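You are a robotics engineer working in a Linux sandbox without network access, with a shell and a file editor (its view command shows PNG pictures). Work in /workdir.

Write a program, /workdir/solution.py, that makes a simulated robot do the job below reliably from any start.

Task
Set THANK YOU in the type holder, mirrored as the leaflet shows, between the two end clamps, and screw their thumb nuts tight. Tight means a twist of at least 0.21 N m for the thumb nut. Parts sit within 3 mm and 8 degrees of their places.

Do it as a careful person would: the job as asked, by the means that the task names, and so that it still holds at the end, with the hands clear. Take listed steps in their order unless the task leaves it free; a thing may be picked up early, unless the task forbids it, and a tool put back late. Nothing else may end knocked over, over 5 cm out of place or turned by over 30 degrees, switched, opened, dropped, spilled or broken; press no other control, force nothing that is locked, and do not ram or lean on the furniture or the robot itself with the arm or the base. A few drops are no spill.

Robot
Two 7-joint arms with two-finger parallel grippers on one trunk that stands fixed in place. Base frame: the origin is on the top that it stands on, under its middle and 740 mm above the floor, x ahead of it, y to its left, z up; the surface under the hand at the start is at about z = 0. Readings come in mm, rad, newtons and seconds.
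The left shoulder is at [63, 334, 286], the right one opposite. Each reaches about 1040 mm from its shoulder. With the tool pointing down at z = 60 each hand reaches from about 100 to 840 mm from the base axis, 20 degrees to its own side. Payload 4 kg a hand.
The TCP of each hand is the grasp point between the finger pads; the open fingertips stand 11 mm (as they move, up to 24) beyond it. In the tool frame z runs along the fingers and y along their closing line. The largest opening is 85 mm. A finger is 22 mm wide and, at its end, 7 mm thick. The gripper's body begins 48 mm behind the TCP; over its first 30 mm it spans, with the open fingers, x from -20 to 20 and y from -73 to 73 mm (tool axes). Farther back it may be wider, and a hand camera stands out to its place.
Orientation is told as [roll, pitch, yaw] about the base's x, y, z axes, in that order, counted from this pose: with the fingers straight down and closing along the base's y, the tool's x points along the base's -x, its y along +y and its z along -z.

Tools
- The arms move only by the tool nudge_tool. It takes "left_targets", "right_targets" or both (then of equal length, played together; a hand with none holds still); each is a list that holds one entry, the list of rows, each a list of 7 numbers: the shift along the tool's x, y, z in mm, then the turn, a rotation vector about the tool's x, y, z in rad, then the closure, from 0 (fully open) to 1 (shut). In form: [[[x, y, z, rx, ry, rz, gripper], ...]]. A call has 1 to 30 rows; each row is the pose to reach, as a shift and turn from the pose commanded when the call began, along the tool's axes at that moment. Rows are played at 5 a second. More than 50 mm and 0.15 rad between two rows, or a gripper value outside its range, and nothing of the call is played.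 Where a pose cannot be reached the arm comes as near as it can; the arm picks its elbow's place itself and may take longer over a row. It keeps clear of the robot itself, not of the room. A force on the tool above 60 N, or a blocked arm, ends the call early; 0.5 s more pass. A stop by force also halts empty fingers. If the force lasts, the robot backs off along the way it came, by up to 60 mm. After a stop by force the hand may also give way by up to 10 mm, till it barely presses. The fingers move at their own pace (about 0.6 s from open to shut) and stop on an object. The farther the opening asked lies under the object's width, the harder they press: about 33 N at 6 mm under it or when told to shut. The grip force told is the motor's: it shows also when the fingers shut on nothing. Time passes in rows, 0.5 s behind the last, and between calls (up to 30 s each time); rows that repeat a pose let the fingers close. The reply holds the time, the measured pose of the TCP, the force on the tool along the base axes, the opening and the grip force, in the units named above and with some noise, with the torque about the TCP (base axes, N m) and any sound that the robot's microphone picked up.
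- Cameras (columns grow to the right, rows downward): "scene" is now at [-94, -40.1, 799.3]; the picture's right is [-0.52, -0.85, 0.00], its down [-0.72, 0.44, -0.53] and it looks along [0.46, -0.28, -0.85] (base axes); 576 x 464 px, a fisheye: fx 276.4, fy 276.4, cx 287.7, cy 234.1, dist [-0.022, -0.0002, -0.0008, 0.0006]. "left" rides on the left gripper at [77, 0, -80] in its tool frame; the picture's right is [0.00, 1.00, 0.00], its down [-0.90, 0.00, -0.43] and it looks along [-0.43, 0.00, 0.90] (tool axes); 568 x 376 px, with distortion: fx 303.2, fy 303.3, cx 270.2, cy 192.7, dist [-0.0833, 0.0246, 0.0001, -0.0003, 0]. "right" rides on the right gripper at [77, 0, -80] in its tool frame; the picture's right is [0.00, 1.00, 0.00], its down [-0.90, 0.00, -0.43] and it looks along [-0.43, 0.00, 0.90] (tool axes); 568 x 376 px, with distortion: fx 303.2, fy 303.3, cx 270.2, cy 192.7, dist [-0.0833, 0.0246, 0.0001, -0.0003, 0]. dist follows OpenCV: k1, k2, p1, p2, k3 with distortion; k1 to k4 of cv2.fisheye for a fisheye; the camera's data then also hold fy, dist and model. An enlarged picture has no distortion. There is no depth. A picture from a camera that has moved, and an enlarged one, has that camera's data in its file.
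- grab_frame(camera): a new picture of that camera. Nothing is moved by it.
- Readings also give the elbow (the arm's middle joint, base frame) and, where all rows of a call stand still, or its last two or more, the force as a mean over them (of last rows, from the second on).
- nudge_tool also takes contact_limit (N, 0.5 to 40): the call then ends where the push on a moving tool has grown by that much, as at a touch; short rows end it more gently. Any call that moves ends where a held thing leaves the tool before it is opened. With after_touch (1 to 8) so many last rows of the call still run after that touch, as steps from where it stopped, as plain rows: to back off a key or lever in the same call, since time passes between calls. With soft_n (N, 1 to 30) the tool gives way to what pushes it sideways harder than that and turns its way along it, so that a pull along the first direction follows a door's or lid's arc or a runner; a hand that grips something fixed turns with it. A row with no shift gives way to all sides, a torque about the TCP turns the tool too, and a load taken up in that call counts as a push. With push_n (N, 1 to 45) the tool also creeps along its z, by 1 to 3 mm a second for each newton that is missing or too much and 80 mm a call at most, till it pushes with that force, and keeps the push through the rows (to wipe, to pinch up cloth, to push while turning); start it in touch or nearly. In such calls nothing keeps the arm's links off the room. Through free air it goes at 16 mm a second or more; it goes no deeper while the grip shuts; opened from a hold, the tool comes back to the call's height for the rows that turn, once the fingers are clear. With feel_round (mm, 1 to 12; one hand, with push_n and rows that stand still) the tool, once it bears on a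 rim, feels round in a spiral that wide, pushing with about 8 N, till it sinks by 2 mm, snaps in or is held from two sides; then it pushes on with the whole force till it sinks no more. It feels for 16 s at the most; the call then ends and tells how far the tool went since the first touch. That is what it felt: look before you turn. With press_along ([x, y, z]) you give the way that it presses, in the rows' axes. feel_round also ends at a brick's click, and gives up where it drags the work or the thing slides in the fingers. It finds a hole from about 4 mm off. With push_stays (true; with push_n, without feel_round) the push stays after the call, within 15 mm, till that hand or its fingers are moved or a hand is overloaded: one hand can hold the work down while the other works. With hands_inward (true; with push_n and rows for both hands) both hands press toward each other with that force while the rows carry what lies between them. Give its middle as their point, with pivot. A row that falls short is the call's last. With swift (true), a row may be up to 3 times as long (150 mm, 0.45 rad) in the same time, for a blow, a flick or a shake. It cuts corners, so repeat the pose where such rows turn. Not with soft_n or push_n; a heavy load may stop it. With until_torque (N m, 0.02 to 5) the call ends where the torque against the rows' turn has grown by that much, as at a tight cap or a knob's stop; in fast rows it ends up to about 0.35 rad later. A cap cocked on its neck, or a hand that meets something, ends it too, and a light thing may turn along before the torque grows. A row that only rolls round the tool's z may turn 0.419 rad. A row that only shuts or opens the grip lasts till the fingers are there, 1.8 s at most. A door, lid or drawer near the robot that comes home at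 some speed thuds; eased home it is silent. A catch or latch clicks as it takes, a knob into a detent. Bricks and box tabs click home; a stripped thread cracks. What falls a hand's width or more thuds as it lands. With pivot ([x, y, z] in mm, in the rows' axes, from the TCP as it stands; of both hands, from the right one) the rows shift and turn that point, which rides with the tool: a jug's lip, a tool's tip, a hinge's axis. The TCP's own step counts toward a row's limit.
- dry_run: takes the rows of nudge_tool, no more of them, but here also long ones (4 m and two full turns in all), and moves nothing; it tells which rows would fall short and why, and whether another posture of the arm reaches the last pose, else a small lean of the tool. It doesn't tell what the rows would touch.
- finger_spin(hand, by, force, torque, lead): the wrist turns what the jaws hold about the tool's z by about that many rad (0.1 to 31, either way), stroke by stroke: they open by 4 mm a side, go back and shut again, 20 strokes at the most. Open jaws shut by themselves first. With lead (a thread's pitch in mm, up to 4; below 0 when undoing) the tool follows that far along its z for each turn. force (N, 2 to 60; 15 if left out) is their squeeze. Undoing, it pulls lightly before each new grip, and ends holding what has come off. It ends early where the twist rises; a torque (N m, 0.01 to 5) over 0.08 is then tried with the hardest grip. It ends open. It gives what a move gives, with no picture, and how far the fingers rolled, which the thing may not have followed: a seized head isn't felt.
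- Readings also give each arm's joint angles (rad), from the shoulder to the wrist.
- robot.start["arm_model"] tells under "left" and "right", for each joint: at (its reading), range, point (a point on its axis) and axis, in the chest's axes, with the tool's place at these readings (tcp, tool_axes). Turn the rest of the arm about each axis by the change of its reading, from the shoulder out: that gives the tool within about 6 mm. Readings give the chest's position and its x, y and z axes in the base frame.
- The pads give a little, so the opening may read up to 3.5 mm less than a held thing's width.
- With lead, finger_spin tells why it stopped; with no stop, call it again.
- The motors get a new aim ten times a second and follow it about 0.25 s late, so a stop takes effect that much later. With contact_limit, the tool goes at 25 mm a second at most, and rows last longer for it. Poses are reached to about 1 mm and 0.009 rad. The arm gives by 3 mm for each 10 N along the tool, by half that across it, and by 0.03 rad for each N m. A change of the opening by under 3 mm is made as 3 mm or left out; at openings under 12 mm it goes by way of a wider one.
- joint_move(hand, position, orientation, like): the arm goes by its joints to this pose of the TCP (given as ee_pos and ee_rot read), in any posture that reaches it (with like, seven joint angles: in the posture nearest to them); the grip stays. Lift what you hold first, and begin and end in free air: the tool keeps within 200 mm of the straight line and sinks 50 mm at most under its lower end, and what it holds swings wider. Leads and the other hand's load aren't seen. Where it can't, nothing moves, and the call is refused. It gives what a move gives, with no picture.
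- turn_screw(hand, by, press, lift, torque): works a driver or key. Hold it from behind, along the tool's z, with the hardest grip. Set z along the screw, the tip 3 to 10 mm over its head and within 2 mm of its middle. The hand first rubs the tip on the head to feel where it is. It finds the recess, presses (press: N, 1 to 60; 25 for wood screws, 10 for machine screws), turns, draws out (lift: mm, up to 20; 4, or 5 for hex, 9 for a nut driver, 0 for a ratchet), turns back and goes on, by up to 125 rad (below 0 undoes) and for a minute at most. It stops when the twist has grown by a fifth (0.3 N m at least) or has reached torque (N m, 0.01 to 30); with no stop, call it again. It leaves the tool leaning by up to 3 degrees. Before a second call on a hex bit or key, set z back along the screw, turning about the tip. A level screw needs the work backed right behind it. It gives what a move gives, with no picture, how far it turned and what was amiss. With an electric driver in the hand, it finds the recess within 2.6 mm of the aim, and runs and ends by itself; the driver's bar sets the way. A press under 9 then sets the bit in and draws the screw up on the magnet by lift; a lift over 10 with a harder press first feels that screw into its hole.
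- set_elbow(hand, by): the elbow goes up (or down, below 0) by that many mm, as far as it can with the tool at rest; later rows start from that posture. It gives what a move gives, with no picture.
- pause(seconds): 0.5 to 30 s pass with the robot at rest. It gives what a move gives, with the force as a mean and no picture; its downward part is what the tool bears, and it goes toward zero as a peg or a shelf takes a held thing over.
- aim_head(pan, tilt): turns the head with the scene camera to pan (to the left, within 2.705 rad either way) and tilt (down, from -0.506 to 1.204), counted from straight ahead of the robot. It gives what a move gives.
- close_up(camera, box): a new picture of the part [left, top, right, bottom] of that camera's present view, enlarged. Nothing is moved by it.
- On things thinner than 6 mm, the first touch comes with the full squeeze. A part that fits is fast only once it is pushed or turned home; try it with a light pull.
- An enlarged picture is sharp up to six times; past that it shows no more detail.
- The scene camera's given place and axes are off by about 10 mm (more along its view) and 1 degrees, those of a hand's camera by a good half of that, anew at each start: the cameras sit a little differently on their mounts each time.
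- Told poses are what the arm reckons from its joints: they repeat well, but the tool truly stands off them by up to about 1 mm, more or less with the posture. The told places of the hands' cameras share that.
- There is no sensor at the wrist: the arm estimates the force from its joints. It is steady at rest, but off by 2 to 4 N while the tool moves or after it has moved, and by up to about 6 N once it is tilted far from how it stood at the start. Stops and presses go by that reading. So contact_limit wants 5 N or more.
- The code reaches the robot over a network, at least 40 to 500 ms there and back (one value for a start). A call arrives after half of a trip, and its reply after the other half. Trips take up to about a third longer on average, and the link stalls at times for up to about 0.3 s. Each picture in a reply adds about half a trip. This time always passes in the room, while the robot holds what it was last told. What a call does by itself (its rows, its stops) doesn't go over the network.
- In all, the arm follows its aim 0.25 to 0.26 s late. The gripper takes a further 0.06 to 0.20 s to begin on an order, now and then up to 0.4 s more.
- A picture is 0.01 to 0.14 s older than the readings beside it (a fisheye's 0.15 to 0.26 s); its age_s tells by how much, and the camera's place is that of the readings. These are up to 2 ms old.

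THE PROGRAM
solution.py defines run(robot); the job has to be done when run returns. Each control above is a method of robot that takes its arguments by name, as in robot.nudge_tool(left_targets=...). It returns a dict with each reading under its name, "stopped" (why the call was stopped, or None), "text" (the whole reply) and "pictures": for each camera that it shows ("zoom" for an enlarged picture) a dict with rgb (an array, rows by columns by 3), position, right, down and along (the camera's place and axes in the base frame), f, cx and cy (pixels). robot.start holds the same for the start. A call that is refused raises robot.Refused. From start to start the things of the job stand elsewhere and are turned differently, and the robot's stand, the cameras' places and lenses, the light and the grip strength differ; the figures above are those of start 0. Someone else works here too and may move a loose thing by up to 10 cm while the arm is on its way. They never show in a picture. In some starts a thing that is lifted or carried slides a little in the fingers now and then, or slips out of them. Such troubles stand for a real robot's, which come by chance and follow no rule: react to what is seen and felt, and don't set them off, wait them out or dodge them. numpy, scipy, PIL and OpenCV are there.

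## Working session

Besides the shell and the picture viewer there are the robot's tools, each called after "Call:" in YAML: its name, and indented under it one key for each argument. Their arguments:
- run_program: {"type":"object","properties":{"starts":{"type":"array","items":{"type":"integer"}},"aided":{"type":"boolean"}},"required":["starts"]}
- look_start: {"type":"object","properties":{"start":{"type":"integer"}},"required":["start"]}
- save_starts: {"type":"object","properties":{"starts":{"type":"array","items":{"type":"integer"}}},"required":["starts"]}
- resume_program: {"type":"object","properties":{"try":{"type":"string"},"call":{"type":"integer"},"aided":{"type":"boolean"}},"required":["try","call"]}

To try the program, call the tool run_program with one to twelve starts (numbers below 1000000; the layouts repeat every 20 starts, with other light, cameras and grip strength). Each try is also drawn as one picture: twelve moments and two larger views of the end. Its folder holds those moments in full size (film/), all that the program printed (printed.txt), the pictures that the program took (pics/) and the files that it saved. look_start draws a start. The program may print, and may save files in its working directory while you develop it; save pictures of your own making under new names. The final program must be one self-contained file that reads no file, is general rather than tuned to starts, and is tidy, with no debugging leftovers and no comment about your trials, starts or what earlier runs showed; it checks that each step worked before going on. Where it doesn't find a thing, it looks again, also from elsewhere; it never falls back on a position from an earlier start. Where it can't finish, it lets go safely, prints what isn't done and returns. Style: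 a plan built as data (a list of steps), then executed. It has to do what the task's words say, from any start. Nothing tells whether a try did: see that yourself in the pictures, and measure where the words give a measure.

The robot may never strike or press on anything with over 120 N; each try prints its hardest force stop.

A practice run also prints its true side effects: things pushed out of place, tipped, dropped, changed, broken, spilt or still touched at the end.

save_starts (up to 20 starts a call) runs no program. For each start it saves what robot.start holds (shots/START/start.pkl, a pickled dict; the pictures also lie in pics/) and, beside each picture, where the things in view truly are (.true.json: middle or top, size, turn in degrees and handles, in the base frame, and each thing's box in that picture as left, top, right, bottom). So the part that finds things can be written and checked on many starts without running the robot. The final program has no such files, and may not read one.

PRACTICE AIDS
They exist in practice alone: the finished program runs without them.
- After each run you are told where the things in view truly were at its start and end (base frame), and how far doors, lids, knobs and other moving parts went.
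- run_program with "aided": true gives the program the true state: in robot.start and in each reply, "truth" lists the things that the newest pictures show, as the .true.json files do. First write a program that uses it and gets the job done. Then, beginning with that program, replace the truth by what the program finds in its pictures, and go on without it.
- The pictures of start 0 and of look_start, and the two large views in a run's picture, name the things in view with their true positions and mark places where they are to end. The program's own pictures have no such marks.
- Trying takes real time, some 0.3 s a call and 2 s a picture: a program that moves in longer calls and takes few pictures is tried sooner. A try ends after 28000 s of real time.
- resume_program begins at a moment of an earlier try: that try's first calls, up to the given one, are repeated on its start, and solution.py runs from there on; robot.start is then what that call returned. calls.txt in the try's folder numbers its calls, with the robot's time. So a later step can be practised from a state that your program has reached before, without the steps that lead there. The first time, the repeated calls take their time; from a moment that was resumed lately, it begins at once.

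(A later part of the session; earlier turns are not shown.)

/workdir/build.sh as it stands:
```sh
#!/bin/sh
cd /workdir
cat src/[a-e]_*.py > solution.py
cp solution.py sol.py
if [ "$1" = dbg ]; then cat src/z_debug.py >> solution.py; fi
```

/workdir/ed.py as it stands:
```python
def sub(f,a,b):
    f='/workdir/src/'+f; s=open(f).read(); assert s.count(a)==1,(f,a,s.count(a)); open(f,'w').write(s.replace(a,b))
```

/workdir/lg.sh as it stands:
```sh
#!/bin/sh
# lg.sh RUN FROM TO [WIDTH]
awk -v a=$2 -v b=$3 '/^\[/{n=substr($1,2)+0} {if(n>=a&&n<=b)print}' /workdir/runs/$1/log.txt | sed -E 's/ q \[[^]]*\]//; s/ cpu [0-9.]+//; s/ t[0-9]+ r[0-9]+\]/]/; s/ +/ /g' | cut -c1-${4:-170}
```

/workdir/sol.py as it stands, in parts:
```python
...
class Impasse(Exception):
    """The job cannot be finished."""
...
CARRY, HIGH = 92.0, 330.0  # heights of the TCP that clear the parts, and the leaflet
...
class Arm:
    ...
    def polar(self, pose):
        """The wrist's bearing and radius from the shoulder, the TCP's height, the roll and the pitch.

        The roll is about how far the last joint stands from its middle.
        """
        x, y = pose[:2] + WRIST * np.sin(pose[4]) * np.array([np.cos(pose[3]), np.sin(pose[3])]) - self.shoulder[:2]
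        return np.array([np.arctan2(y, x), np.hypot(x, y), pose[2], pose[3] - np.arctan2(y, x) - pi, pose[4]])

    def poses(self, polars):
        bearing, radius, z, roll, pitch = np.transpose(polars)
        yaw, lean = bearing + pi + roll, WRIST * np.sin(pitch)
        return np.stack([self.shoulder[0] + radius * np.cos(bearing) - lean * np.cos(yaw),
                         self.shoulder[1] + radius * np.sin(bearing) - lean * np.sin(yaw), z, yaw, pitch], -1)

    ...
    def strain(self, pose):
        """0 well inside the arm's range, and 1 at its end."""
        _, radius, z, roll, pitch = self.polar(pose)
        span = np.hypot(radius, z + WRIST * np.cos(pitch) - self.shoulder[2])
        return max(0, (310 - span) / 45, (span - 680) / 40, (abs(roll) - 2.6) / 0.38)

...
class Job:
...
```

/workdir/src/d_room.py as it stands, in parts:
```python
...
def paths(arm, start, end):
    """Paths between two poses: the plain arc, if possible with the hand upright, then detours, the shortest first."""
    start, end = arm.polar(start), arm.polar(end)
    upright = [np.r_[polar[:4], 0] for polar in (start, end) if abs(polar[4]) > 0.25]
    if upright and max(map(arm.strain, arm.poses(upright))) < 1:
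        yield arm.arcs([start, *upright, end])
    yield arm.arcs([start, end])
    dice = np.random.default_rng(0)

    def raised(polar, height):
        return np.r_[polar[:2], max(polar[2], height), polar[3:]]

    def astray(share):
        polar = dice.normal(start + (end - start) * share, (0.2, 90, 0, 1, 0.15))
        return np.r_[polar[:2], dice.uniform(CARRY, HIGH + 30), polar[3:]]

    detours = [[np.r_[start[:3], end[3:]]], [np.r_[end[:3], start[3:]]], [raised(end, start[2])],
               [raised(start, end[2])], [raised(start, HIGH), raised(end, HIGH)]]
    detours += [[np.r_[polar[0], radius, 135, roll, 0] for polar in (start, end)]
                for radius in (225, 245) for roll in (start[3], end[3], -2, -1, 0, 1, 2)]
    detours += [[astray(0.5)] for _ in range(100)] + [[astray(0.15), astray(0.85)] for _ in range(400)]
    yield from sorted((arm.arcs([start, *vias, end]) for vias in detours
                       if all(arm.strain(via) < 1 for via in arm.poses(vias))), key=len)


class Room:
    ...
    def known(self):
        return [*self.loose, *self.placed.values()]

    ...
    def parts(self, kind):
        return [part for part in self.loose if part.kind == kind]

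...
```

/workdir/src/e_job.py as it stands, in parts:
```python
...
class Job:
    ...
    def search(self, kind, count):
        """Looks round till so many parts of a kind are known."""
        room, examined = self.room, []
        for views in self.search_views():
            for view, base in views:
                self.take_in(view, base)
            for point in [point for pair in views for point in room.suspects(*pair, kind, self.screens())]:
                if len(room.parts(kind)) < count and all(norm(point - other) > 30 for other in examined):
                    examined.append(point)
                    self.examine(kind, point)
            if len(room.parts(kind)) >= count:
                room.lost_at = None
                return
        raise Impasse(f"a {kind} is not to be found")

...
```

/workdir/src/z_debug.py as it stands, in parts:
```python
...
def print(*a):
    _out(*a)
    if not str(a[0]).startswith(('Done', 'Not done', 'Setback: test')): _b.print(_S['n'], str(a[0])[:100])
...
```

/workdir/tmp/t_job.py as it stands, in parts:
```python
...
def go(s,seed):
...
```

Call:
run_program:
  starts: [112,118,152,153,154,156,157,158,159,140,141,142]
  aided: false

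```text
start 112: the program ran to its end; ended at 1199 s after 388 calls; force stops 0; side effects: none; picture: runs/028_start112/film.png
truly, at the start (base frame, mm): letter t block middle [249.0, -50.0, 14.0], turned -48.0 degrees; letter h block middle [315.0, 515.0, 14.0], turned -42.0 degrees; letter a block middle [293.0, 285.0, 14.0], turned 132.0 degrees; letter n block middle [603.0, 300.0, 14.0], turned -10.0 degrees; letter k block middle [192.0, 207.0, 14.0], turned -41.0 degrees; heart block middle [375.0, 369.0, 14.0], turned 142.0 degrees; letter y block middle [228.0, 243.0, 14.0], turned -158.0 degrees; letter o block middle [803.0, 394.0, 14.0], turned -55.0 degrees; letter u block middle [97.0, -43.0, 14.0], turned 45.0 degrees; heart block middle [355.0, 310.0, 14.0], turned -166.0 degrees; end clamp middle [618.0, 440.0, 5.0], turned 29.0 degrees; end clamp middle [130.0, 64.0, 5.0], turned 147.0 degrees; thumb nut middle [172.0, -95.0, 7.0], turned -153.0 degrees; leaflet middle [505.0, -6.0, 133.0], turned -132.0 degrees
truly, at the end (base frame, mm): letter t block middle [392.0, 176.0, 26.0], turned -135.0 degrees; letter h block middle [409.0, 193.0, 26.0], turned -135.0 degrees; letter a block middle [426.0, 210.0, 26.0], turned -135.0 degrees; letter n block middle [443.0, 227.0, 26.0], turned 45.0 degrees; letter k block middle [460.0, 244.0, 26.0], turned -134.0 degrees; heart block middle [352.0, 216.0, 26.0], turned -136.0 degrees; letter y block middle [369.0, 234.0, 26.0], turned -135.0 degrees; letter o block middle [386.0, 251.0, 26.0], turned 45.0 degrees; letter u block middle [404.0, 268.0, 26.0], turned -135.0 degrees; heart block middle [421.0, 285.0, 26.0], turned -135.0 degrees; end clamp middle [470.0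, 294.0, 17.0], turned 45.0 degrees; end clamp middle [342.0, 167.0, 17.0], turned -135.0 degrees; thumb nut middle [477.0, 301.0, 29.0], turned -163.0 degrees; thumb nut middle [335.0, 160.0, 29.0], turned -172.0 degrees
end 388 1198.9

start 118: the program ran to its end; ended at 850 s after 334 calls; force stops 0; side effects: none; picture: runs/028_start118/film.png
truly, at the start (base frame, mm): letter t block middle [586.0, -487.0, 14.0], turned 179.0 degrees; letter h block middle [328.0, -306.0, 14.0], turned 38.0 degrees; letter a block middle [476.0, -298.0, 14.0], turned 109.0 degrees; letter n block middle [163.0, -98.0, 14.0], turned 141.0 degrees; letter k block middle [608.0, -407.0, 14.0], turned -88.0 degrees; heart block middle [204.0, 193.0, 14.0], turned 114.0 degrees; letter y block middle [305.0, -462.0, 14.0], turned 43.0 degrees; letter o block middle [65.0, -119.0, 14.0], turned 5.0 degrees; letter u block middle [228.0, -230.0, 14.0], turned -80.0 degrees; heart block middle [51.0, 221.0, 14.0], turned -156.0 degrees; end clamp middle [123.0, 114.0, 5.0], turned 144.0 degrees; end clamp middle [498.0, -401.0, 5.0], turned -66.0 degrees; thumb nut middle [253.0, 115.0, 7.0], turned -112.0 degrees; leaflet middle [509.0, -61.0, 133.0], turned -41.0 degrees
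truly, at the end (base frame, mm): letter t block middle [389.0, -174.0, 26.0], turned -45.0 degrees; letter h block middle [372.0, -156.0, 26.0], turned -45.0 degrees; letter a block middle [355.0, -139.0, 26.0], turned -45.0 degrees; letter n block middle [338.0, -122.0, 26.0], turned 136.0 degrees; letter k block middle [321.0, -105.0, 26.0], turned -44.0 degrees; heart block middle [281.0, -145.0, 26.0], turned -45.0 degrees; letter y block middle [331.0, -197.0, 26.0], turned -45.0 degrees; letter o block middle [315.0, -180.0, 26.0], turned -45.0 degrees; letter u block middle [297.0, -163.0, 26.0], turned -45.0 degrees; heart block middle [349.0, -214.0, 26.0], turned -45.0 degrees; end clamp middle [272.0, -96.0, 17.0], turned 135.0 degrees; end clamp middle [400.0, -223.0, 17.0], turned -45.0 degrees; thumb nut middle [264.0, -89.0, 29.0], turned -131.0 degrees; thumb nut middle [406.0, -230.0, 29.0], turned -120.0 degrees
end 334 849.9

start 152: the program ran to its end; ended at 1110 s after 447 calls; force stops 0; side effects: none; picture: runs/028_start152/film.png
truly, at the start (base frame, mm): letter t block middle [249.0, -50.0, 14.0], turned -48.0 degrees; letter h block middle [315.0, 515.0, 14.0], turned -42.0 degrees; letter a block middle [293.0, 285.0, 14.0], turned 132.0 degrees; letter n block middle [603.0, 300.0, 14.0], turned -10.0 degrees; letter k block middle [192.0, 207.0, 14.0], turned -41.0 degrees; heart block middle [375.0, 369.0, 14.0], turned 142.0 degrees; letter y block middle [228.0, 243.0, 14.0], turned -158.0 degrees; letter o block middle [803.0, 394.0, 14.0], turned -55.0 degrees; letter u block middle [97.0, -43.0, 14.0], turned 45.0 degrees; heart block middle [355.0, 310.0, 14.0], turned -166.0 degrees; end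 clamp middle [618.0, 440.0, 5.0], turned 29.0 degrees; end clamp middle [130.0, 64.0, 5.0], turned 147.0 degrees; thumb nut middle [172.0, -95.0, 7.0], turned -153.0 degrees; leaflet middle [505.0, -6.0, 133.0], turned -132.0 degrees
truly, at the end (base frame, mm): letter t block middle [392.0, 176.0, 26.0], turned -135.0 degrees; letter h block middle [409.0, 194.0, 26.0], turned -135.0 degrees; letter a block middle [426.0, 211.0, 26.0], turned -135.0 degrees; letter n block middle [443.0, 228.0, 26.0], turned 45.0 degrees; letter k block middle [460.0, 245.0, 26.0], turned -135.0 degrees; heart block middle [420.0, 285.0, 26.0], turned -135.0 degrees; letter y block middle [369.0, 233.0, 26.0], turned -135.0 degrees; letter o block middle [386.0, 251.0, 26.0], turned 44.0 degrees; letter u block middle [403.0, 268.0, 26.0], turned -135.0 degrees; heart block middle [352.0, 216.0, 26.0], turned -136.0 degrees; end clamp middle [468.0, 294.0, 17.0], turned 45.0 degrees; end clamp middle [342.0, 168.0, 17.0], turned -135.0 degrees; thumb nut middle [477.0, 301.0, 29.0], turned -169.0 degrees; thumb nut middle [335.0, 160.0, 29.0], turned -164.0 degrees
70 Setback: the fingers did not get hold of the clamp.
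164 Setback: the A does not sit in the fingers as it should.
166 SLIP right [287.9, 122.2, 92.1]
166 Setback: the right arm was stopped on its way: stopped in row 5 (right hand): the held thing left th
222 SLIP left [166.1, 132.4, 135.2]
222 Setback: the left arm was stopped on its way: stopped in row 4 (left hand): the held thing left the 
end 447 1109.8

start 153: the program ran to its end; ended at 940 s after 371 calls; force stops 0; side effects: none; picture: runs/028_start153/film.png
truly, at the start (base frame, mm): letter t block middle [404.0, -390.0, 14.0], turned -66.0 degrees; letter h block middle [380.0, 115.0, 14.0], turned -7.0 degrees; letter a block middle [557.0, -455.0, 14.0], turned 33.0 degrees; letter n block middle [268.0, -325.0, 14.0], turned -92.0 degrees; letter k block middle [385.0, -516.0, 14.0], turned 87.0 degrees; heart block middle [246.0, -257.0, 14.0], turned 175.0 degrees; letter y block middle [239.0, -405.0, 14.0], turned 37.0 degrees; letter o block middle [295.0, -74.0, 14.0], turned 53.0 degrees; letter u block middle [682.0, -310.0, 14.0], turned -55.0 degrees; heart block middle [582.0, -282.0, 14.0], turned -106.0 degrees; end clamp middle [133.0, 7.0, 5.0], turned 123.0 degrees; end clamp middle [575.0, -610.0, 5.0], turned 10.0 degrees; thumb nut middle [224.0, -43.0, 7.0], turned -172.0 degrees; thumb nut middle [736.0, -471.0, 7.0], turned 38.0 degrees; leaflet middle [619.0, -56.0, 133.0], turned -46.0 degrees
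truly, at the end (base frame, mm): letter t block middle [461.0, -245.0, 26.0], turned -45.0 degrees; letter h block middle [443.0, -227.0, 26.0], turned -45.0 degrees; letter a block middle [425.0, -210.0, 26.0], turned -45.0 degrees; letter n block middle [408.0, -193.0, 26.0], turned -45.0 degrees; letter k block middle [391.0, -176.0, 26.0], turned -45.0 degrees; heart block middle [420.0, -285.0, 26.0], turned -44.0 degrees; letter y block middle [403.0, -268.0, 26.0], turned -45.0 degrees; letter o block middle [386.0, -250.0, 26.0], turned 135.0 degrees; letter u block middle [369.0, -233.0, 26.0], turned -45.0 degrees; heart block middle [352.0, -216.0, 26.0], turned -45.0 degrees; end clamp middle [470.0, -294.0, 17.0], turned -45.0 degrees; end clamp middle [343.0, -167.0, 17.0], turned 135.0 degrees; thumb nut middle [335.0, -160.0, 29.0], turned 174.0 degrees; thumb nut middle [477.0, -301.0, 29.0], turned 25.0 degrees; leaflet middle [619.0, -56.0, 133.0], turned -46.0 degrees
219 Setback: there is no way to take the U.
end 371 940.2

start 154: the program ran to its end; ended at 837 s after 357 calls; force stops 0; side effects: none; picture: runs/028_start154/film.png
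truly, at the start (base frame, mm): letter t block middle [430.0, -80.0, 14.0], turned -35.0 degrees; letter h block middle [367.0, -313.0, 14.0], turned -89.0 degrees; letter a block middle [523.0, -365.0, 14.0], turned -84.0 degrees; letter n block middle [254.0, -331.0, 14.0], turned 136.0 degrees; letter k block middle [556.0, -315.0, 14.0], turned -171.0 degrees; heart block middle [333.0, 74.0, 14.0], turned 121.0 degrees; letter y block middle [359.0, -386.0, 14.0], turned -15.0 degrees; letter o block middle [251.0, -143.0, 14.0], turned 25.0 degrees; letter u block middle [575.0, -243.0, 14.0], turned 33.0 degrees; heart block middle [513.0, -160.0, 14.0], turned -137.0 degrees; end clamp middle [180.0, -61.0, 5.0], turned 84.0 degrees; end clamp middle [576.0, -446.0, 5.0], turned -116.0 degrees; thumb nut middle [351.0, 149.0, 7.0], turned -47.0 degrees; thumb nut middle [663.0, -337.0, 7.0], turned -72.0 degrees; leaflet middle [596.0, -40.0, 133.0], turned -45.0 degrees
truly, at the end (base frame, mm): letter t block middle [460.0, -244.0, 26.0], turned -45.0 degrees; letter h block middle [442.0, -227.0, 26.0], turned -45.0 degrees; letter a block middle [425.0, -210.0, 26.0], turned -45.0 degrees; letter n block middle [409.0, -193.0, 26.0], turned 135.0 degrees; letter k block middle [392.0, -176.0, 26.0], turned -45.0 degrees; heart block middle [420.0, -285.0, 26.0], turned -44.0 degrees; letter y block middle [402.0, -267.0, 26.0], turned -45.0 degrees; letter o block middle [385.0, -250.0, 26.0], turned -45.0 degrees; letter u block middle [368.0, -233.0, 26.0], turned -45.0 degrees; heart block middle [351.0, -216.0, 26.0], turned -45.0 degrees; end clamp middle [343.0, -167.0, 17.0], turned 135.0 degrees; end clamp middle [469.0, -294.0, 17.0],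 turned -45.0 degrees; thumb nut middle [477.0, -301.0, 29.0], turned -67.0 degrees; thumb nut middle [335.0, -160.0, 29.0], turned -94.0 degrees; leaflet middle [596.0, -40.0, 133.0], turned -45.0 degrees
63 SLIP left [182.3, -49.8, 92.3]
63 Setback: the left arm did not get through: stopped in row 2 (left hand): the held thing left the too
190 Setback: there is no way to take the T.
end 357 836.9

start 156: the program ran to its end; ended at 1863 s after 938 calls; force stops 0; side effects: none; picture: runs/028_start156/film.png
truly, at the start (base frame, mm): letter t block middle [411.0, -201.0, 14.0], turned -33.0 degrees; letter h block middle [107.0, 128.0, 14.0], turned -172.0 degrees; letter a block middle [302.0, -379.0, 14.0], turned 89.0 degrees; letter n block middle [282.0, -50.0, 14.0], turned -154.0 degrees; letter k block middle [240.0, -474.0, 14.0], turned -4.0 degrees; heart block middle [161.0, -240.0, 14.0], turned 76.0 degrees; letter y block middle [331.0, -204.0, 14.0], turned 109.0 degrees; letter o block middle [-64.0, -66.0, 14.0], turned -68.0 degrees; letter u block middle [344.0, -76.0, 14.0], turned 22.0 degrees; heart block middle [277.0, 12.0, 14.0], turned -47.0 degrees; end clamp middle [-51.0, 151.0, 5.0], turned -119.0 degrees; end clamp middle [531.0, -348.0, 5.0], turned -45.0 degrees; thumb nut middle [37.0, 232.0, 7.0], turned 97.0 degrees; thumb nut middle [583.0, -267.0, 7.0], turned 137.0 degrees; leaflet middle [399.0, 88.0, 133.0], turned -46.0 degrees
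truly, at the end (base frame, mm): letter t block middle [248.0, -102.0, 26.0], turned -45.0 degrees; letter h block middle [230.0, -85.0, 26.0], turned 135.0 degrees; letter a block middle [213.0, -68.0, 26.0], turned -45.0 degrees; letter n block middle [196.0, -51.0, 26.0], turned 136.0 degrees; letter k block middle [179.0, -34.0, 26.0], turned -44.0 degrees; heart block middle [208.0, -143.0, 26.0], turned -45.0 degrees; letter y block middle [190.0, -126.0, 26.0], turned -45.0 degrees; letter o block middle [173.0, -109.0, 26.0], turned -45.0 degrees; letter u block middle [156.0, -92.0, 26.0], turned -45.0 degrees; heart block middle [138.0, -74.0, 26.0], turned -45.0 degrees; end clamp middle [257.0, -152.0, 17.0], turned -45.0 degrees; end clamp middle [130.0, -25.0, 17.0], turned 135.0 degrees; thumb nut middle [37.0, 232.0, 7.0], turned 97.0 degrees; thumb nut middle [746.0, -84.0, 14.0], turned 159.0 degrees
80 Setback: the right arm has no clear way.
84 Setback: the right arm has no clear way.
106 Setback: the right arm has no clear way.
359 SLIP right [471.5, -139.7, 147.8]
359 Setback: the right arm was stopped on its way: stopped in row 5 (right hand): the held thing left th
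936 Giving up: a nut is not to be found.
end 938 1862.8

start 157: the program ran to its end; ended at 841 s after 350 calls; force stops 0; side effects: none; picture: runs/028_start157/film.png
truly, at the start (base frame, mm): letter t block middle [264.0, -449.0, 14.0], turned -11.0 degrees; letter h block middle [439.0, -114.0, 14.0], turned -84.0 degrees; letter a block middle [497.0, -166.0, 14.0], turned 157.0 degrees; letter n block middle [38.0, -147.0, 14.0], turned 4.0 degrees; letter k block middle [536.0, -243.0, 14.0], turned -81.0 degrees; heart block middle [171.0, -20.0, 14.0], turned -67.0 degrees; letter y block middle [362.0, -439.0, 14.0], turned -116.0 degrees; letter o block middle [213.0, 72.0, 14.0], turned -160.0 degrees; letter u block middle [639.0, -456.0, 14.0], turned 177.0 degrees; heart block middle [192.0, -202.0, 14.0], turned -140.0 degrees; end clamp middle [98.0, 100.0, 5.0], turned 72.0 degrees; end clamp middle [486.0, -398.0, 5.0], turned -43.0 degrees; thumb nut middle [185.0, 126.0, 7.0], turned -123.0 degrees; thumb nut middle [683.0, -298.0, 7.0], turned -94.0 degrees; leaflet middle [468.0, 59.0, 133.0], turned -44.0 degrees
truly, at the end (base frame, mm): letter t block middle [389.0, -173.0, 26.0], turned -45.0 degrees; letter h block middle [372.0, -157.0, 26.0], turned -45.0 degrees; letter a block middle [355.0, -140.0, 26.0], turned -45.0 degrees; letter n block middle [338.0, -123.0, 26.0], turned -45.0 degrees; letter k block middle [321.0, -106.0, 26.0], turned -45.0 degrees; heart block middle [280.0, -145.0, 26.0], turned -45.0 degrees; letter y block middle [331.0, -195.0, 26.0], turned -45.0 degrees; letter o block middle [314.0, -178.0, 26.0], turned 135.0 degrees; letter u block middle [297.0, -162.0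, 26.0], turned -45.0 degrees; heart block middle [348.0, -212.0, 26.0], turned -45.0 degrees; end clamp middle [398.0, -223.0, 17.0], turned -47.0 degrees; end clamp middle [272.0, -96.0, 17.0], turned 133.0 degrees; thumb nut middle [264.0, -89.0, 29.0], turned -141.0 degrees; thumb nut middle [406.0, -230.0, 29.0], turned -59.0 degrees; leaflet middle [468.0, 59.0, 133.0], turned -44.0 degrees
238 Setback: the fingers did not get hold of the O.
end 350 840.5

start 158: the program ran to its end; ended at 821 s after 338 calls; force stops 0; side effects: none; picture: runs/028_start158/film.png
truly, at the start (base frame, mm): letter t block middle [586.0, -487.0, 14.0], turned 179.0 degrees; letter h block middle [328.0, -306.0, 14.0], turned 38.0 degrees; letter a block middle [476.0, -298.0, 14.0], turned 109.0 degrees; letter n block middle [163.0, -98.0, 14.0], turned 141.0 degrees; letter k block middle [608.0, -407.0, 14.0], turned -88.0 degrees; heart block middle [204.0, 193.0, 14.0], turned 114.0 degrees; letter y block middle [305.0, -462.0, 14.0], turned 43.0 degrees; letter o block middle [65.0, -119.0, 14.0], turned 4.0 degrees; letter u block middle [228.0, -230.0, 14.0], turned -80.0 degrees; heart block middle [51.0, 221.0, 14.0], turned -156.0 degrees; end clamp middle [123.0, 114.0, 5.0], turned 144.0 degrees; end clamp middle [498.0, -401.0, 5.0], turned -66.0 degrees; thumb nut middle [253.0, 115.0, 7.0], turned -112.0 degrees; thumb nut middle [701.0, -334.0, 7.0], turned -108.0 degrees; leaflet middle [509.0, -61.0, 133.0], turned -41.0 degrees
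truly, at the end (base frame, mm): letter t block middle [390.0, -174.0, 26.0], turned -45.0 degrees; letter h block middle [372.0, -157.0, 26.0], turned -45.0 degrees; letter a block middle [355.0, -139.0, 26.0], turned -45.0 degrees; letter n block middle [337.0, -122.0, 26.0], turned 135.0 degrees; letter k block middle [320.0, -105.0, 26.0], turned -45.0 degrees; heart block middle [280.0, -145.0, 26.0], turned -45.0 degrees; letter y block middle [332.0, -196.0, 26.0], turned -45.0 degrees; letter o block middle [314.0, -179.0, 26.0], turned -45.0 degrees; letter u block middle [297.0, -162.0, 26.0], turned -45.0 degrees; heart block middle [349.0, -214.0, 26.0], turned -44.0 degrees; end clamp middle [272.0, -96.0, 17.0], turned 135.0 degrees; end clamp middle [399.0, -223.0, 17.0], turned -45.0 degrees; thumb nut middle [264.0, -89.0, 29.0], turned -128.0 degrees; thumb nut middle [406.0, -231.0, 29.0], turned -116.0 degrees
end 338 820.5

start 159: the program ran to its end; ended at 1028 s after 426 calls; force stops 0; side effects: none; picture: runs/028_start159/film.png
truly, at the start (base frame, mm): letter h block middle [387.0, -308.0, 14.0], turned 114.0 degrees; letter a block middle [189.0, -277.0, 14.0], turned 112.0 degrees; letter n block middle [166.0, -206.0, 14.0], turned 95.0 degrees; letter k block middle [337.0, -453.0, 14.0], turned -52.0 degrees; heart block middle [477.0, 71.0, 14.0], turned -130.0 degrees; letter y block middle [278.0, -391.0, 14.0], turned 70.0 degrees; letter o block middle [390.0, -95.0, 14.0], turned -144.0 degrees; letter u block middle [470.0, -541.0, 14.0], turned -109.0 degrees; heart block middle [270.0, -22.0, 14.0], turned 75.0 degrees; end clamp middle [139.0, 174.0, 5.0], turned 110.0 degrees; end clamp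 middle [299.0, -615.0, 5.0], turned -157.0 degrees; thumb nut middle [245.0, 51.0, 7.0], turned 127.0 degrees; thumb nut middle [428.0, -609.0, 7.0], turned -29.0 degrees; leaflet middle [543.0, -200.0, 133.0], turned -90.0 degrees
truly, at the end (base frame, mm): letter t block middle [302.0, -248.0, 26.0], turned -90.0 degrees; letter h block middle [302.0, -223.0, 26.0], turned 90.0 degrees; letter a block middle [302.0, -199.0, 26.0], turned -90.0 degrees; letter n block middle [302.0, -175.0, 26.0], turned 91.0 degrees; letter k block middle [302.0, -151.0, 26.0], turned -90.0 degrees; heart block middle [246.0, -247.0, 26.0], turned -90.0 degrees; letter y block middle [246.0, -223.0, 26.0], turned -90.0 degrees; letter o block middle [246.0, -199.0, 26.0], turned -90.0 degrees; letter u block middle [245.0, -175.0, 26.0], turned -90.0 degrees; heart block middle [246.0, -151.0, 26.0], turned -90.0 degrees; end clamp middle [274.0, -110.0, 17.0], turned 90.0 degrees; end clamp middle [275.0, -290.0, 17.0], turned -90.0 degrees; thumb nut middle [274.0, -100.0, 29.0], turned 125.0 degrees; thumb nut middle [274.0, -300.0, 29.0], turned 3.0 degrees
end 426 1027.5

start 140: the program ran to its end; ended at 830 s after 342 calls; force stops 0; side effects: none; picture: runs/028_start140/film.png
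truly, at the start (base frame, mm): letter t block middle [427.0, -95.0, 14.0], turned -58.0 degrees; letter h block middle [298.0, -328.0, 14.0], turned -151.0 degrees; letter a block middle [525.0, -255.0, 14.0], turned -43.0 degrees; letter n block middle [388.0, -63.0, 14.0], turned -153.0 degrees; letter k block middle [476.0, -165.0, 14.0], turned 167.0 degrees; heart block middle [133.0, -184.0, 14.0], turned -84.0 degrees; letter y block middle [378.0, -347.0, 14.0], turned 139.0 degrees; letter o block middle [253.0, 26.0, 14.0], turned 22.0 degrees; letter u block middle [634.0, -362.0, 14.0], turned 137.0 degrees; heart block middle [92.0, -43.0, 14.0], turned -113.0 degrees; end clamp middle [59.0, 102.0, 5.0], turned 118.0 degrees; end clamp middle [582.0, -515.0, 5.0], turned 55.0 degrees; thumb nut middle [164.0, 72.0, 7.0], turned 103.0 degrees; thumb nut middle [774.0, -341.0, 7.0], turned 119.0 degrees; leaflet middle [496.0, 35.0, 133.0], turned -45.0 degrees
truly, at the end (base frame, mm): letter t block middle [425.0, -208.0, 26.0], turned -45.0 degrees; letter h block middle [407.0, -191.0, 26.0], turned 135.0 degrees; letter a block middle [390.0, -174.0, 26.0], turned -45.0 degrees; letter n block middle [372.0, -157.0, 26.0], turned 135.0 degrees; letter k block middle [355.0, -140.0, 26.0], turned -45.0 degrees; heart block middle [315.0, -180.0, 26.0], turned -45.0 degrees; letter y block middle [366.0, -231.0, 26.0], turned -45.0 degrees; letter o block middle [349.0, -214.0, 26.0], turned -45.0 degrees; letter u block middle [332.0, -197.0, 26.0], turned -45.0 degrees; heart block middle [385.0, -249.0, 26.0], turned -45.0 degrees; end clamp middle [307.0, -131.0, 17.0], turned 135.0 degrees; end clamp middle [434.0, -259.0, 17.0], turned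 -45.0 degrees; thumb nut middle [300.0, -124.0, 29.0], turned 102.0 degrees; thumb nut middle [441.0, -266.0, 29.0], turned 102.0 degrees; leaflet middle [496.0, 35.0, 133.0], turned -45.0 degrees
end 342 829.8

start 141: the program ran to its end; ended at 889 s after 331 calls; force stops 0; side effects: none; picture: runs/028_start141/film.png
truly, at the start (base frame, mm): letter t block middle [558.0, -511.0, 14.0], turned -43.0 degrees; letter h block middle [414.0, 126.0, 14.0], turned 176.0 degrees; letter a block middle [231.0, -298.0, 14.0], turned 164.0 degrees; letter n block middle [403.0, 22.0, 14.0], turned 49.0 degrees; letter k block middle [170.0, -256.0, 14.0], turned 129.0 degrees; heart block middle [511.0, 297.0, 14.0], turned 58.0 degrees; letter y block middle [371.0, -354.0, 14.0], turned 92.0 degrees; letter o block middle [146.0, -52.0, 14.0], turned -169.0 degrees; letter u block middle [222.0, -238.0, 14.0], turned 91.0 degrees; heart block middle [238.0, 42.0, 14.0], turned 96.0 degrees; end clamp middle [296.0, 266.0, 5.0], turned 114.0 degrees; end clamp middle [286.0, -493.0, 5.0], turned -74.0 degrees; thumb nut middle [441.0, 216.0, 7.0], turned -88.0 degrees; thumb nut middle [400.0, -523.0, 7.0], turned -26.0 degrees; leaflet middle [560.0, -77.0, 133.0], turned -88.0 degrees
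truly, at the end (base frame, mm): letter t block middle [352.0, -198.0, 26.0], turned -90.0 degrees; letter h block middle [352.0, -173.0, 26.0], turned -90.0 degrees; letter a block middle [352.0, -149.0, 26.0], turned -90.0 degrees; letter n block middle [352.0, -125.0, 26.0], turned 90.0 degrees; letter k block middle [352.0, -101.0, 26.0], turned -90.0 degrees; heart block middle [295.0, -198.0, 26.0], turned -90.0 degrees; letter y block middle [296.0, -173.0, 26.0], turned -90.0 degrees; letter o block middle [295.0, -149.0, 26.0], turned -90.0 degrees; letter u block middle [295.0, -125.0, 26.0], turned -90.0 degrees; heart block middle [296.0, -101.0, 26.0], turned -90.0 degrees; end clamp middle [324.0, -60.0, 17.0], turned 90.0 degrees; end clamp middle [325.0, -240.0, 17.0], turned -90.0 degrees; thumb nut middle [324.0, -250.0, 29.0], turned -45.0 degrees; thumb nut middle [324.0, -50.0, 29.0], turned -1.0 degrees
end 331 888.5

start 142: the program ran to its end; ended at 824 s after 349 calls; force stops 0; side effects: none; picture: runs/028_start142/film.png
truly, at the start (base frame, mm): letter t block middle [178.0, -289.0, 14.0], turned -98.0 degrees; letter h block middle [423.0, -158.0, 14.0], turned -21.0 degrees; letter a block middle [195.0, -233.0, 14.0], turned -44.0 degrees; letter n block middle [172.0, -52.0, 14.0], turned -134.0 degrees; letter k block middle [114.0, -251.0, 14.0], turned -172.0 degrees; heart block middle [87.0, -24.0, 14.0], turned -57.0 degrees; letter y block middle [417.0, -296.0, 14.0], turned 150.0 degrees; letter o block middle [497.0, 82.0, 14.0], turned -78.0 degrees; letter u block middle [330.0, -494.0, 14.0], turned 137.0 degrees; heart block middle [427.0, 108.0, 14.0], turned 33.0 degrees; end clamp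 middle [239.0, 266.0, 5.0], turned 54.0 degrees; end clamp middle [237.0, -493.0, 5.0], turned -53.0 degrees; thumb nut middle [363.0, 99.0, 7.0], turned 157.0 degrees; thumb nut middle [518.0, -484.0, 7.0], turned -109.0 degrees; leaflet middle [566.0, -181.0, 133.0], turned -90.0 degrees
truly, at the end (base frame, mm): letter t block middle [352.0, -198.0, 26.0], turned -90.0 degrees; letter h block middle [352.0, -174.0, 26.0], turned 90.0 degrees; letter a block middle [353.0, -150.0, 26.0], turned -90.0 degrees; letter n block middle [352.0, -126.0, 26.0], turned -90.0 degrees; letter k block middle [352.0, -102.0, 26.0], turned -90.0 degrees; heart block middle [295.0, -198.0, 26.0], turned -90.0 degrees; letter y block middle [296.0, -173.0, 26.0], turned -90.0 degrees; letter o block middle [296.0, -149.0, 26.0], turned -90.0 degrees; letter u block middle [296.0, -125.0, 26.0], turned -90.0 degrees; heart block middle [295.0, -100.0, 26.0], turned -90.0 degrees; end clamp middle [324.0, -60.0, 17.0], turned 88.0 degrees; end clamp middle [324.0, -240.0, 17.0], turned -90.0 degrees; thumb nut middle [324.0, -50.0, 29.0], turned 165.0 degrees; thumb nut middle [324.0, -250.0, 29.0], turned -72.0 degrees
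end 349 823.7
```

```bash
cd /workdir; ./lg.sh 028_start156 76 110 150 | grep -v "blobs\|fit share\|notice"; echo; ./lg.sh 028_start156 345 366 170 | grep -v "blobs\|fit share"; ./lg.sh 028_start156 366 940 150 | grep "EXAMINE\|locate\|SEARCH" | head -30
```

```text
[77] nudge r 5 [329.4, -701.4, 330.3] [-0.002, 0.0, 0.698] F [-0.1, 0.0, 0.8] w 67.6 2.0 
[78] set_e r 0 {'by': 300} [329.8, -701.3, 330.1] [0.0, 0.002, 0.698] F [0.2, 0.4, 1.0] w 67.6 4.2 ['right hand out of reach, approached as far as the
[80] nudge r 2 [281.2, -732.7, 330.0] [0.0, -0.002, 0.573] F [-2.1, 0.4, 0.4] w 67.6 0.9 
Setback: the right arm has no clear way.
[80] plan hang the clamp at x 100, y 0: right RELOC pick [-55.2 141.43 27.05 4.24 -0.1 ] put [-23.17 113.97 27.06 2.56 -0.1 ]
[82] nudge r 2 [329.2, -702.7, 330.2] [-0.002, 0.002, 0.698] F [-1.2, 1.5, 0.8] w 36.3 4.4 
[84] nudge r 2 [281.7, -733.0, 330.3] [-0.002, 0.001, 0.574] F [-1.1, -0.7, 0.5] w 36.9 2.1 
Setback: the right arm has no clear way.
[84] plan hang the clamp at x 100, y 0: right RELOC pick [-46.22 146. 24.89 2.67 -0.3 ] put [-24.53 127.37 24.9 3.6 -0.3 ]
[86] nudge r 16 [314.4, -188.0, 265.3] [0.004, -0.293, 2.636] F [0.1, -0.4, 1.4] w 67.6 3.6 
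[87] set_e r 0 {'by': 300} [314.6, -188.5, 265.5] [0.002, -0.293, 2.634] F [0.1, -0.4, 1.3] w 67.6 2.4 ['right hand out of reach, approached as far as
[89] nudge r 13 [-27.2, 137.2, 92.7] [0.0, -0.298, 2.672] F [-1.9, 1.4, 0.6] w 67.6 3.4 
[91] nudge r 18 {'contact_limit': 14} [-43.2, 147.3, 24.7] [0.003, -0.3, 2.637] F [-1.0, 1.0, 0.8] w 67.6 5.7 
[92] nudge r 1 [-43.1, 147.3, 24.8] [0.003, -0.3, 2.63] F [-1.5, 0.7, 0.1] w 56.7 3.5 
[93] nudge r 3 [-25.6, 136.6, 92.6] [-0.002, -0.298, 2.637] F [-2.7, 1.2, -1.0] w 56.7 2.1 
[95] nudge r 7 [-5.3, 136.6, 91.9] [-0.004, -0.302, -2.675] F [-2.0, -0.6, 0.7] w 56.7 4.9 
[96] set_e r 0 {'by': 300} [-5.5, 136.6, 92.1] [-0.004, -0.302, -2.677] F [-1.7, 0.1, 0.6] w 56.7 1.6 ['right hand out of reach, approached as far as 
[98] nudge r 19 {'contact_limit': 14} [-24.3, 127.4, 24.8] [-0.002, -0.302, -2.677] F [-0.9, -0.7, 4.0] w 56.7 7.4 
[98] lower ((0, 25), (0, -1)) -> -0.1 part [ 0.01 0.17 -0.11 -0.16 0.16 0.08]
[99] nudge r 1 [-24.3, 127.7, 23.6] [0.0, -0.302, -2.677] F [-1.1, -0.8, 1.6] w 66.7 1.6 
[100] nudge r 2 [-5.3, 136.8, 91.7] [-0.002, -0.302, -2.677] F [-2.7, 0.0, 0.5] w 66.7 4.1 
[100] plan hang the clamp at x 100, y 0: right final pick [-25.15 115.3 26.08 5.17 0. ] put [ 264.97 -160.25 38.14 5.5 -0. ]
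[102] nudge r 20 [452.9, -392.6, 289.7] [0.0, -0.072, 1.497] F [-0.5, 1.4, 1.4] w 36.0 6.3 
[104] nudge r 10 [271.2, -737.3, 329.7] [-0.002, -0.002, 0.981] F [-1.4, -1.2, 0.7] w 36.0 2.9 
[106] nudge r 2 [321.5, -707.3, 330.5] [-0.004, -0.002, 1.103] F [-0.2, 0.4, 1.3] w 36.0 1.2 
Setback: the right arm has no clear way.
[106] plan hang the clamp at x 100, y 0: left RELOC pick [-35.13 122.06 24.89 0.46 -0.3 ] put [-204.72 -48.23 24.47 0.47 -0.3 ]
[108] nudge l 20 [133.0, 118.0, 135.3] [0.003, -0.007, -2.372] F [0.7, -2.2, -2.7] w 67.3 4.3 
[110] nudge l 19 [-103.2, 158.0, 107.9] [-0.002, -0.187, 1.418] F [-3.5, -0.7, -2.5] w 67.3 5.8 

[346] nudge l 1 {'contact_limit': 14} [208.6, -143.8, 48.5] [-0.004, 0.003, 2.354] F [-1.8, 0.6, -0.9] w 31.9 1.6 
[346] lower ((0, 0.5),) -> 0.1 part [-0.2 -0.21 0.12 0.05 -0.04 -0.1 ]
[347] nudge l 1 [208.6, -143.8, 48.4] [-0.004, 0.003, 2.354] F [-1.6, 0.6, -1.5] w 41.9 1.2 
[348] nudge l 1 [208.5, -143.5, 91.6] [-0.002, 0.005, 2.356] F [0.0, -0.6, -3.5] w 41.9 1.1 
Done: set the heart at x 48, y -28.
[349] plan screw the nut at x -100, y 0: right final pick [ 570.89 -265.71 27.23 3.14 0. ] put [123.42 -18.95 49. 5.34 0. ]
[351] nudge r 19 [571.3, -266.6, 91.3] [0.003, -0.002, 3.141] F [0.3, 1.0, -0.2] w 39.1 4.0 
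[352] notice nut[584, -267, -45] | nut nut unseen 208
[353] nudge r 18 {'contact_limit': 14} [583.7, -267.2, 26.7] [0.005, -0.002, 3.141] F [-0.7, 1.3, -0.1] w 39.1 5.4 
[354] nudge r 1 [583.7, -267.2, 26.7] [0.005, -0.002, 3.141] F [-0.8, 1.1, 0.1] w 28.8 1.4 
[355] nudge r 2 [584.0, -267.0, 92.5] [-0.004, 0.0, 3.141] F [-0.5, -0.3, -0.4] w 28.8 1.9 
[357] nudge l 11 [340.9, 121.6, 449.9] [0.0, -0.004, 2.983] F [-1.1, -1.9, -3.3] w 41.9 3.7 
[359] nudge r 16 [471.5, -139.7, 147.8] [0.002, 0.009, -2.567] F [-0.7, 1.5, -0.7] w 0.0 1.8 ['heard: thud', 'stopped in row 5 (right hand): the held thing left the tool;
Setback: the right arm was stopped on its way: stopped in row 5 (right hand): the held thing left the tool; the commanded pose is now the measured one.
[360] nudge r 1 [471.3, -139.6, 147.7] [0.0, 0.009, -2.567] F [-0.6, 1.5, -0.6] w 38.8 3.1 
[360] SEARCH nut 2
```

```bash
cd /workdir; cat > tmp/t_carry.py <<'E'
import sys; sys.path.insert(0,'/workdir/tmp')
from t_job import *
import t_job
REC=[]
_f=Job.follow
def follow(job,arm,path):
    if job.hold and job.hold.arm is arm: REC.append((job.hold.part.kind,len(path),round(path[:,2].max()),round(path[:,2].mean())))
    return _f(job,arm,path)
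Job.follow=follow
for s in sys.argv[2:]:
    REC.clear(); go(int(s),int(sys.argv[1])); print('   carries',len(REC),'rows',sum(r[1] for r in REC),[r for r in REC if r[2]>100 or r[1]>24],flush=True)
E
export OMP_NUM_THREADS=1; ./build.sh; (timeout 400 python3 -u tmp/t_carry.py 0 0 1 2 3 4 5 6 7 8 9 > tmp/c1.txt 2>&1 &); timeout 400 python3 -u tmp/t_carry.py 0 10 11 12 13 14 16 17 18 19 > tmp/c2.txt 2>&1; sleep 20; cat tmp/c1.txt tmp/c2.txt | grep -v views | sed 's/ rests.*//' | paste - - | cut -c1-260; grep -h "SLIP" runs/02[0358]_*/printed.txt runs/027_*/printed.txt | wc -l; grep -l "SLIP" runs/02[0358]_*/printed.txt runs/027_*/printed.txt | wc -l
```

```text
START 0	   carries 16 rows 167 []
START 1	   carries 14 rows 191 [('T', 11, 175, 134), ('heart', 20, 279, 185)]
START 2	   carries 17 rows 152 [('O', 10, 138, 115), ('nut', 13, 229, 161)]
START 3	   carries 14 rows 159 [('heart', 15, 113, 103)]
START 4	   carries 16 rows 155 [('heart', 27, 92, 92)]
START 5	   carries 14 rows 165 [('H', 11, 113, 103), ('T', 13, 244, 168)]
START 6	   carries 16 rows 220 [('clamp', 27, 92, 92), ('clamp', 7, 117, 105), ('clamp', 21, 266, 179), ('H', 12, 242, 167), ('heart', 26, 92, 92), ('nut', 14, 143, 118)]
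START 7	   carries 16 rows 180 [('nut', 11, 242, 167)]
START 8	   carries 17 rows 192 [('nut', 13, 276, 184)]
START 9	START 10
   carries 15 rows 158 []	START 11
   carries 17 rows 202 [('clamp', 12, 175, 134), ('K', 5, 117, 105), ('Y', 20, 135, 122), ('nut', 13, 229, 161)]	START 12
   carries 17 rows 146 [('U', 6, 184, 138)]	START 13
   carries 16 rows 180 [('H', 11, 205, 148), ('Y', 11, 194, 143), ('heart', 28, 92, 92)]	START 14
   carries 14 rows 125 [('nut', 12, 208, 150)]	START 16
   carries 19 rows 201 [('clamp', 23, 175, 134), ('clamp', 12, 175, 134), ('heart', 16, 337, 214), ('nut', 16, 184, 138)]	START 17
   carries 15 rows 148 [('nut', 13, 175, 134)]	START 18
   carries 15 rows 157 [('K', 11, 143, 118), ('A', 26, 92, 92), ('heart', 20, 337, 214), ('heart', 11, 113, 103), ('nut', 7, 141, 116), ('nut', 9, 150, 121)]	START 19
   carries 18 rows 194 [('clamp', 17, 113, 103), ('U', 18, 235, 162), ('Y', 7, 113, 103), ('nut', 18, 150, 121)]	
18
14
```

```bash
cd /workdir; python3 - <<'E'
from ed import sub
sub('d_room.py','''    """Paths between two poses: the plain arc, if possible with the hand upright, then detours, the shortest first."""''','''    """Paths between two poses: the plain arc, if possible with the hand upright, then short and low detours."""''')
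sub('d_room.py','''dice.uniform(CARRY, HIGH + 30), polar[3:]]''','''CARRY + (HIGH + 30 - CARRY) * dice.random() ** 2, polar[3:]]''')
sub('d_room.py','''                       if all(arm.strain(via) < 1 for via in arm.poses(vias))), key=len)''','''                       if all(arm.strain(via) < 1 for via in arm.poses(vias))),
                      key=lambda path: len(path) + path[:, 2].max() / 5)''')
sub('e_job.py','''        """Looks round till so many parts of a kind are known."""''','''        """Looks round till so many parts of a kind are known.  If it has looked everywhere, one will do."""''')
sub('e_job.py','''        raise Impasse(f"a {kind} is not to be found")''','''        if not room.parts(kind):
            raise Impasse(f"a {kind} is not to be found")''')
E
export OMP_NUM_THREADS=1; ./build.sh; (timeout 500 python3 -u tmp/t_carry.py 0 0 1 2 3 4 5 6 7 8 9 > tmp/c1.txt 2>&1 &); timeout 500 python3 -u tmp/t_carry.py 0 10 11 12 13 14 16 17 18 19 > tmp/c2.txt 2>&1; sleep 45; cat tmp/c1.txt tmp/c2.txt | sed 's/ rests.*//; s/views .6, 6.//; s/end z.*//' | tr '\n' ' ' | sed 's/START/\nSTART/g; s/  */ /g' | cut -c1-260
```

```text
START 0 t 392 cpu 18 wall 156 q6 0.22 carries 16 rows 167 [] 
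START 1 t 395 cpu 22 wall 173 q6 0.25 carries 14 rows 194 [('heart', 23, 105, 99)] 
START 2 t 427 cpu 22 wall 179 q6 0.26 carries 17 rows 155 [('O', 11, 102, 98)] 
START 3 t 363 cpu 23 wall 226 q6 0.26 carries 14 rows 158 [] 
START 4 t 374 cpu 23 wall 124 q6 0.4 carries 16 rows 155 [('heart', 27, 92, 92)] 
START 5 t 368 cpu 23 wall 115 q6 0.21 carries 14 rows 170 [('T', 18, 119, 102)] 
START 6 t 438 cpu 24 wall 85 q6 0.27 carries 16 rows 221 [('clamp', 27, 92, 92), ('heart', 26, 92, 92)] 
START 7 t 379 cpu 13 wall 123 q6 0.3 carries 16 rows 180 [('nut', 11, 105, 99)] 
START 8 t 426 cpu 36 wall 134 q6 0.3 carries 17 rows 197 [('nut', 18, 127, 113)] 
START 9 t 436 cpu 22 wall 125 q6 0.22 carries 18 rows 191 [] 
START 10 t 378 cpu 20 wall 129 q6 0.21 carries 15 rows 158 [] 
START 11 t 453 cpu 29 wall 163 q6 0.21 carries 17 rows 202 [('clamp', 11, 101, 96), ('Y', 20, 135, 122)] 
START 12 t 419 cpu 16 wall 158 q6 0.26 carries 17 rows 144 [('U', 4, 101, 96)] 
START 13 t 420 cpu 25 wall 148 q6 0.3 carries 16 rows 182 [('H', 12, 102, 98), ('Y', 12, 102, 98), ('heart', 28, 92, 92)] 
START 14 t 345 cpu 17 wall 147 q6 0.29 carries 14 rows 124 [('nut', 11, 105, 99)] 
START 16 t 435 cpu 17 wall 84 q6 0.24 carries 19 rows 202 [('nut', 17, 105, 98)] 
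START 17 t 380 cpu 25 wall 132 q6 0.28 carries 15 rows 137 [] 
START 18 t 393 cpu 30 wall 132 q6 0.23 carries 15 rows 165 [('K', 11, 101, 96), ('A', 26, 92, 92)] 
START 19 t 488 cpu 39 wall 147 q6 0.25 carries 18 rows 198 [('U', 22, 135, 123), ('nut', 18, 102, 99)] 
```

```bash
cd /workdir; sed -i 's/^_LIMIT = .*/_LIMIT = 1500; _NOSPIN = True; _DROP = 0/' src/z_debug.py; ./build.sh dbg
```

```text
(no output)
```

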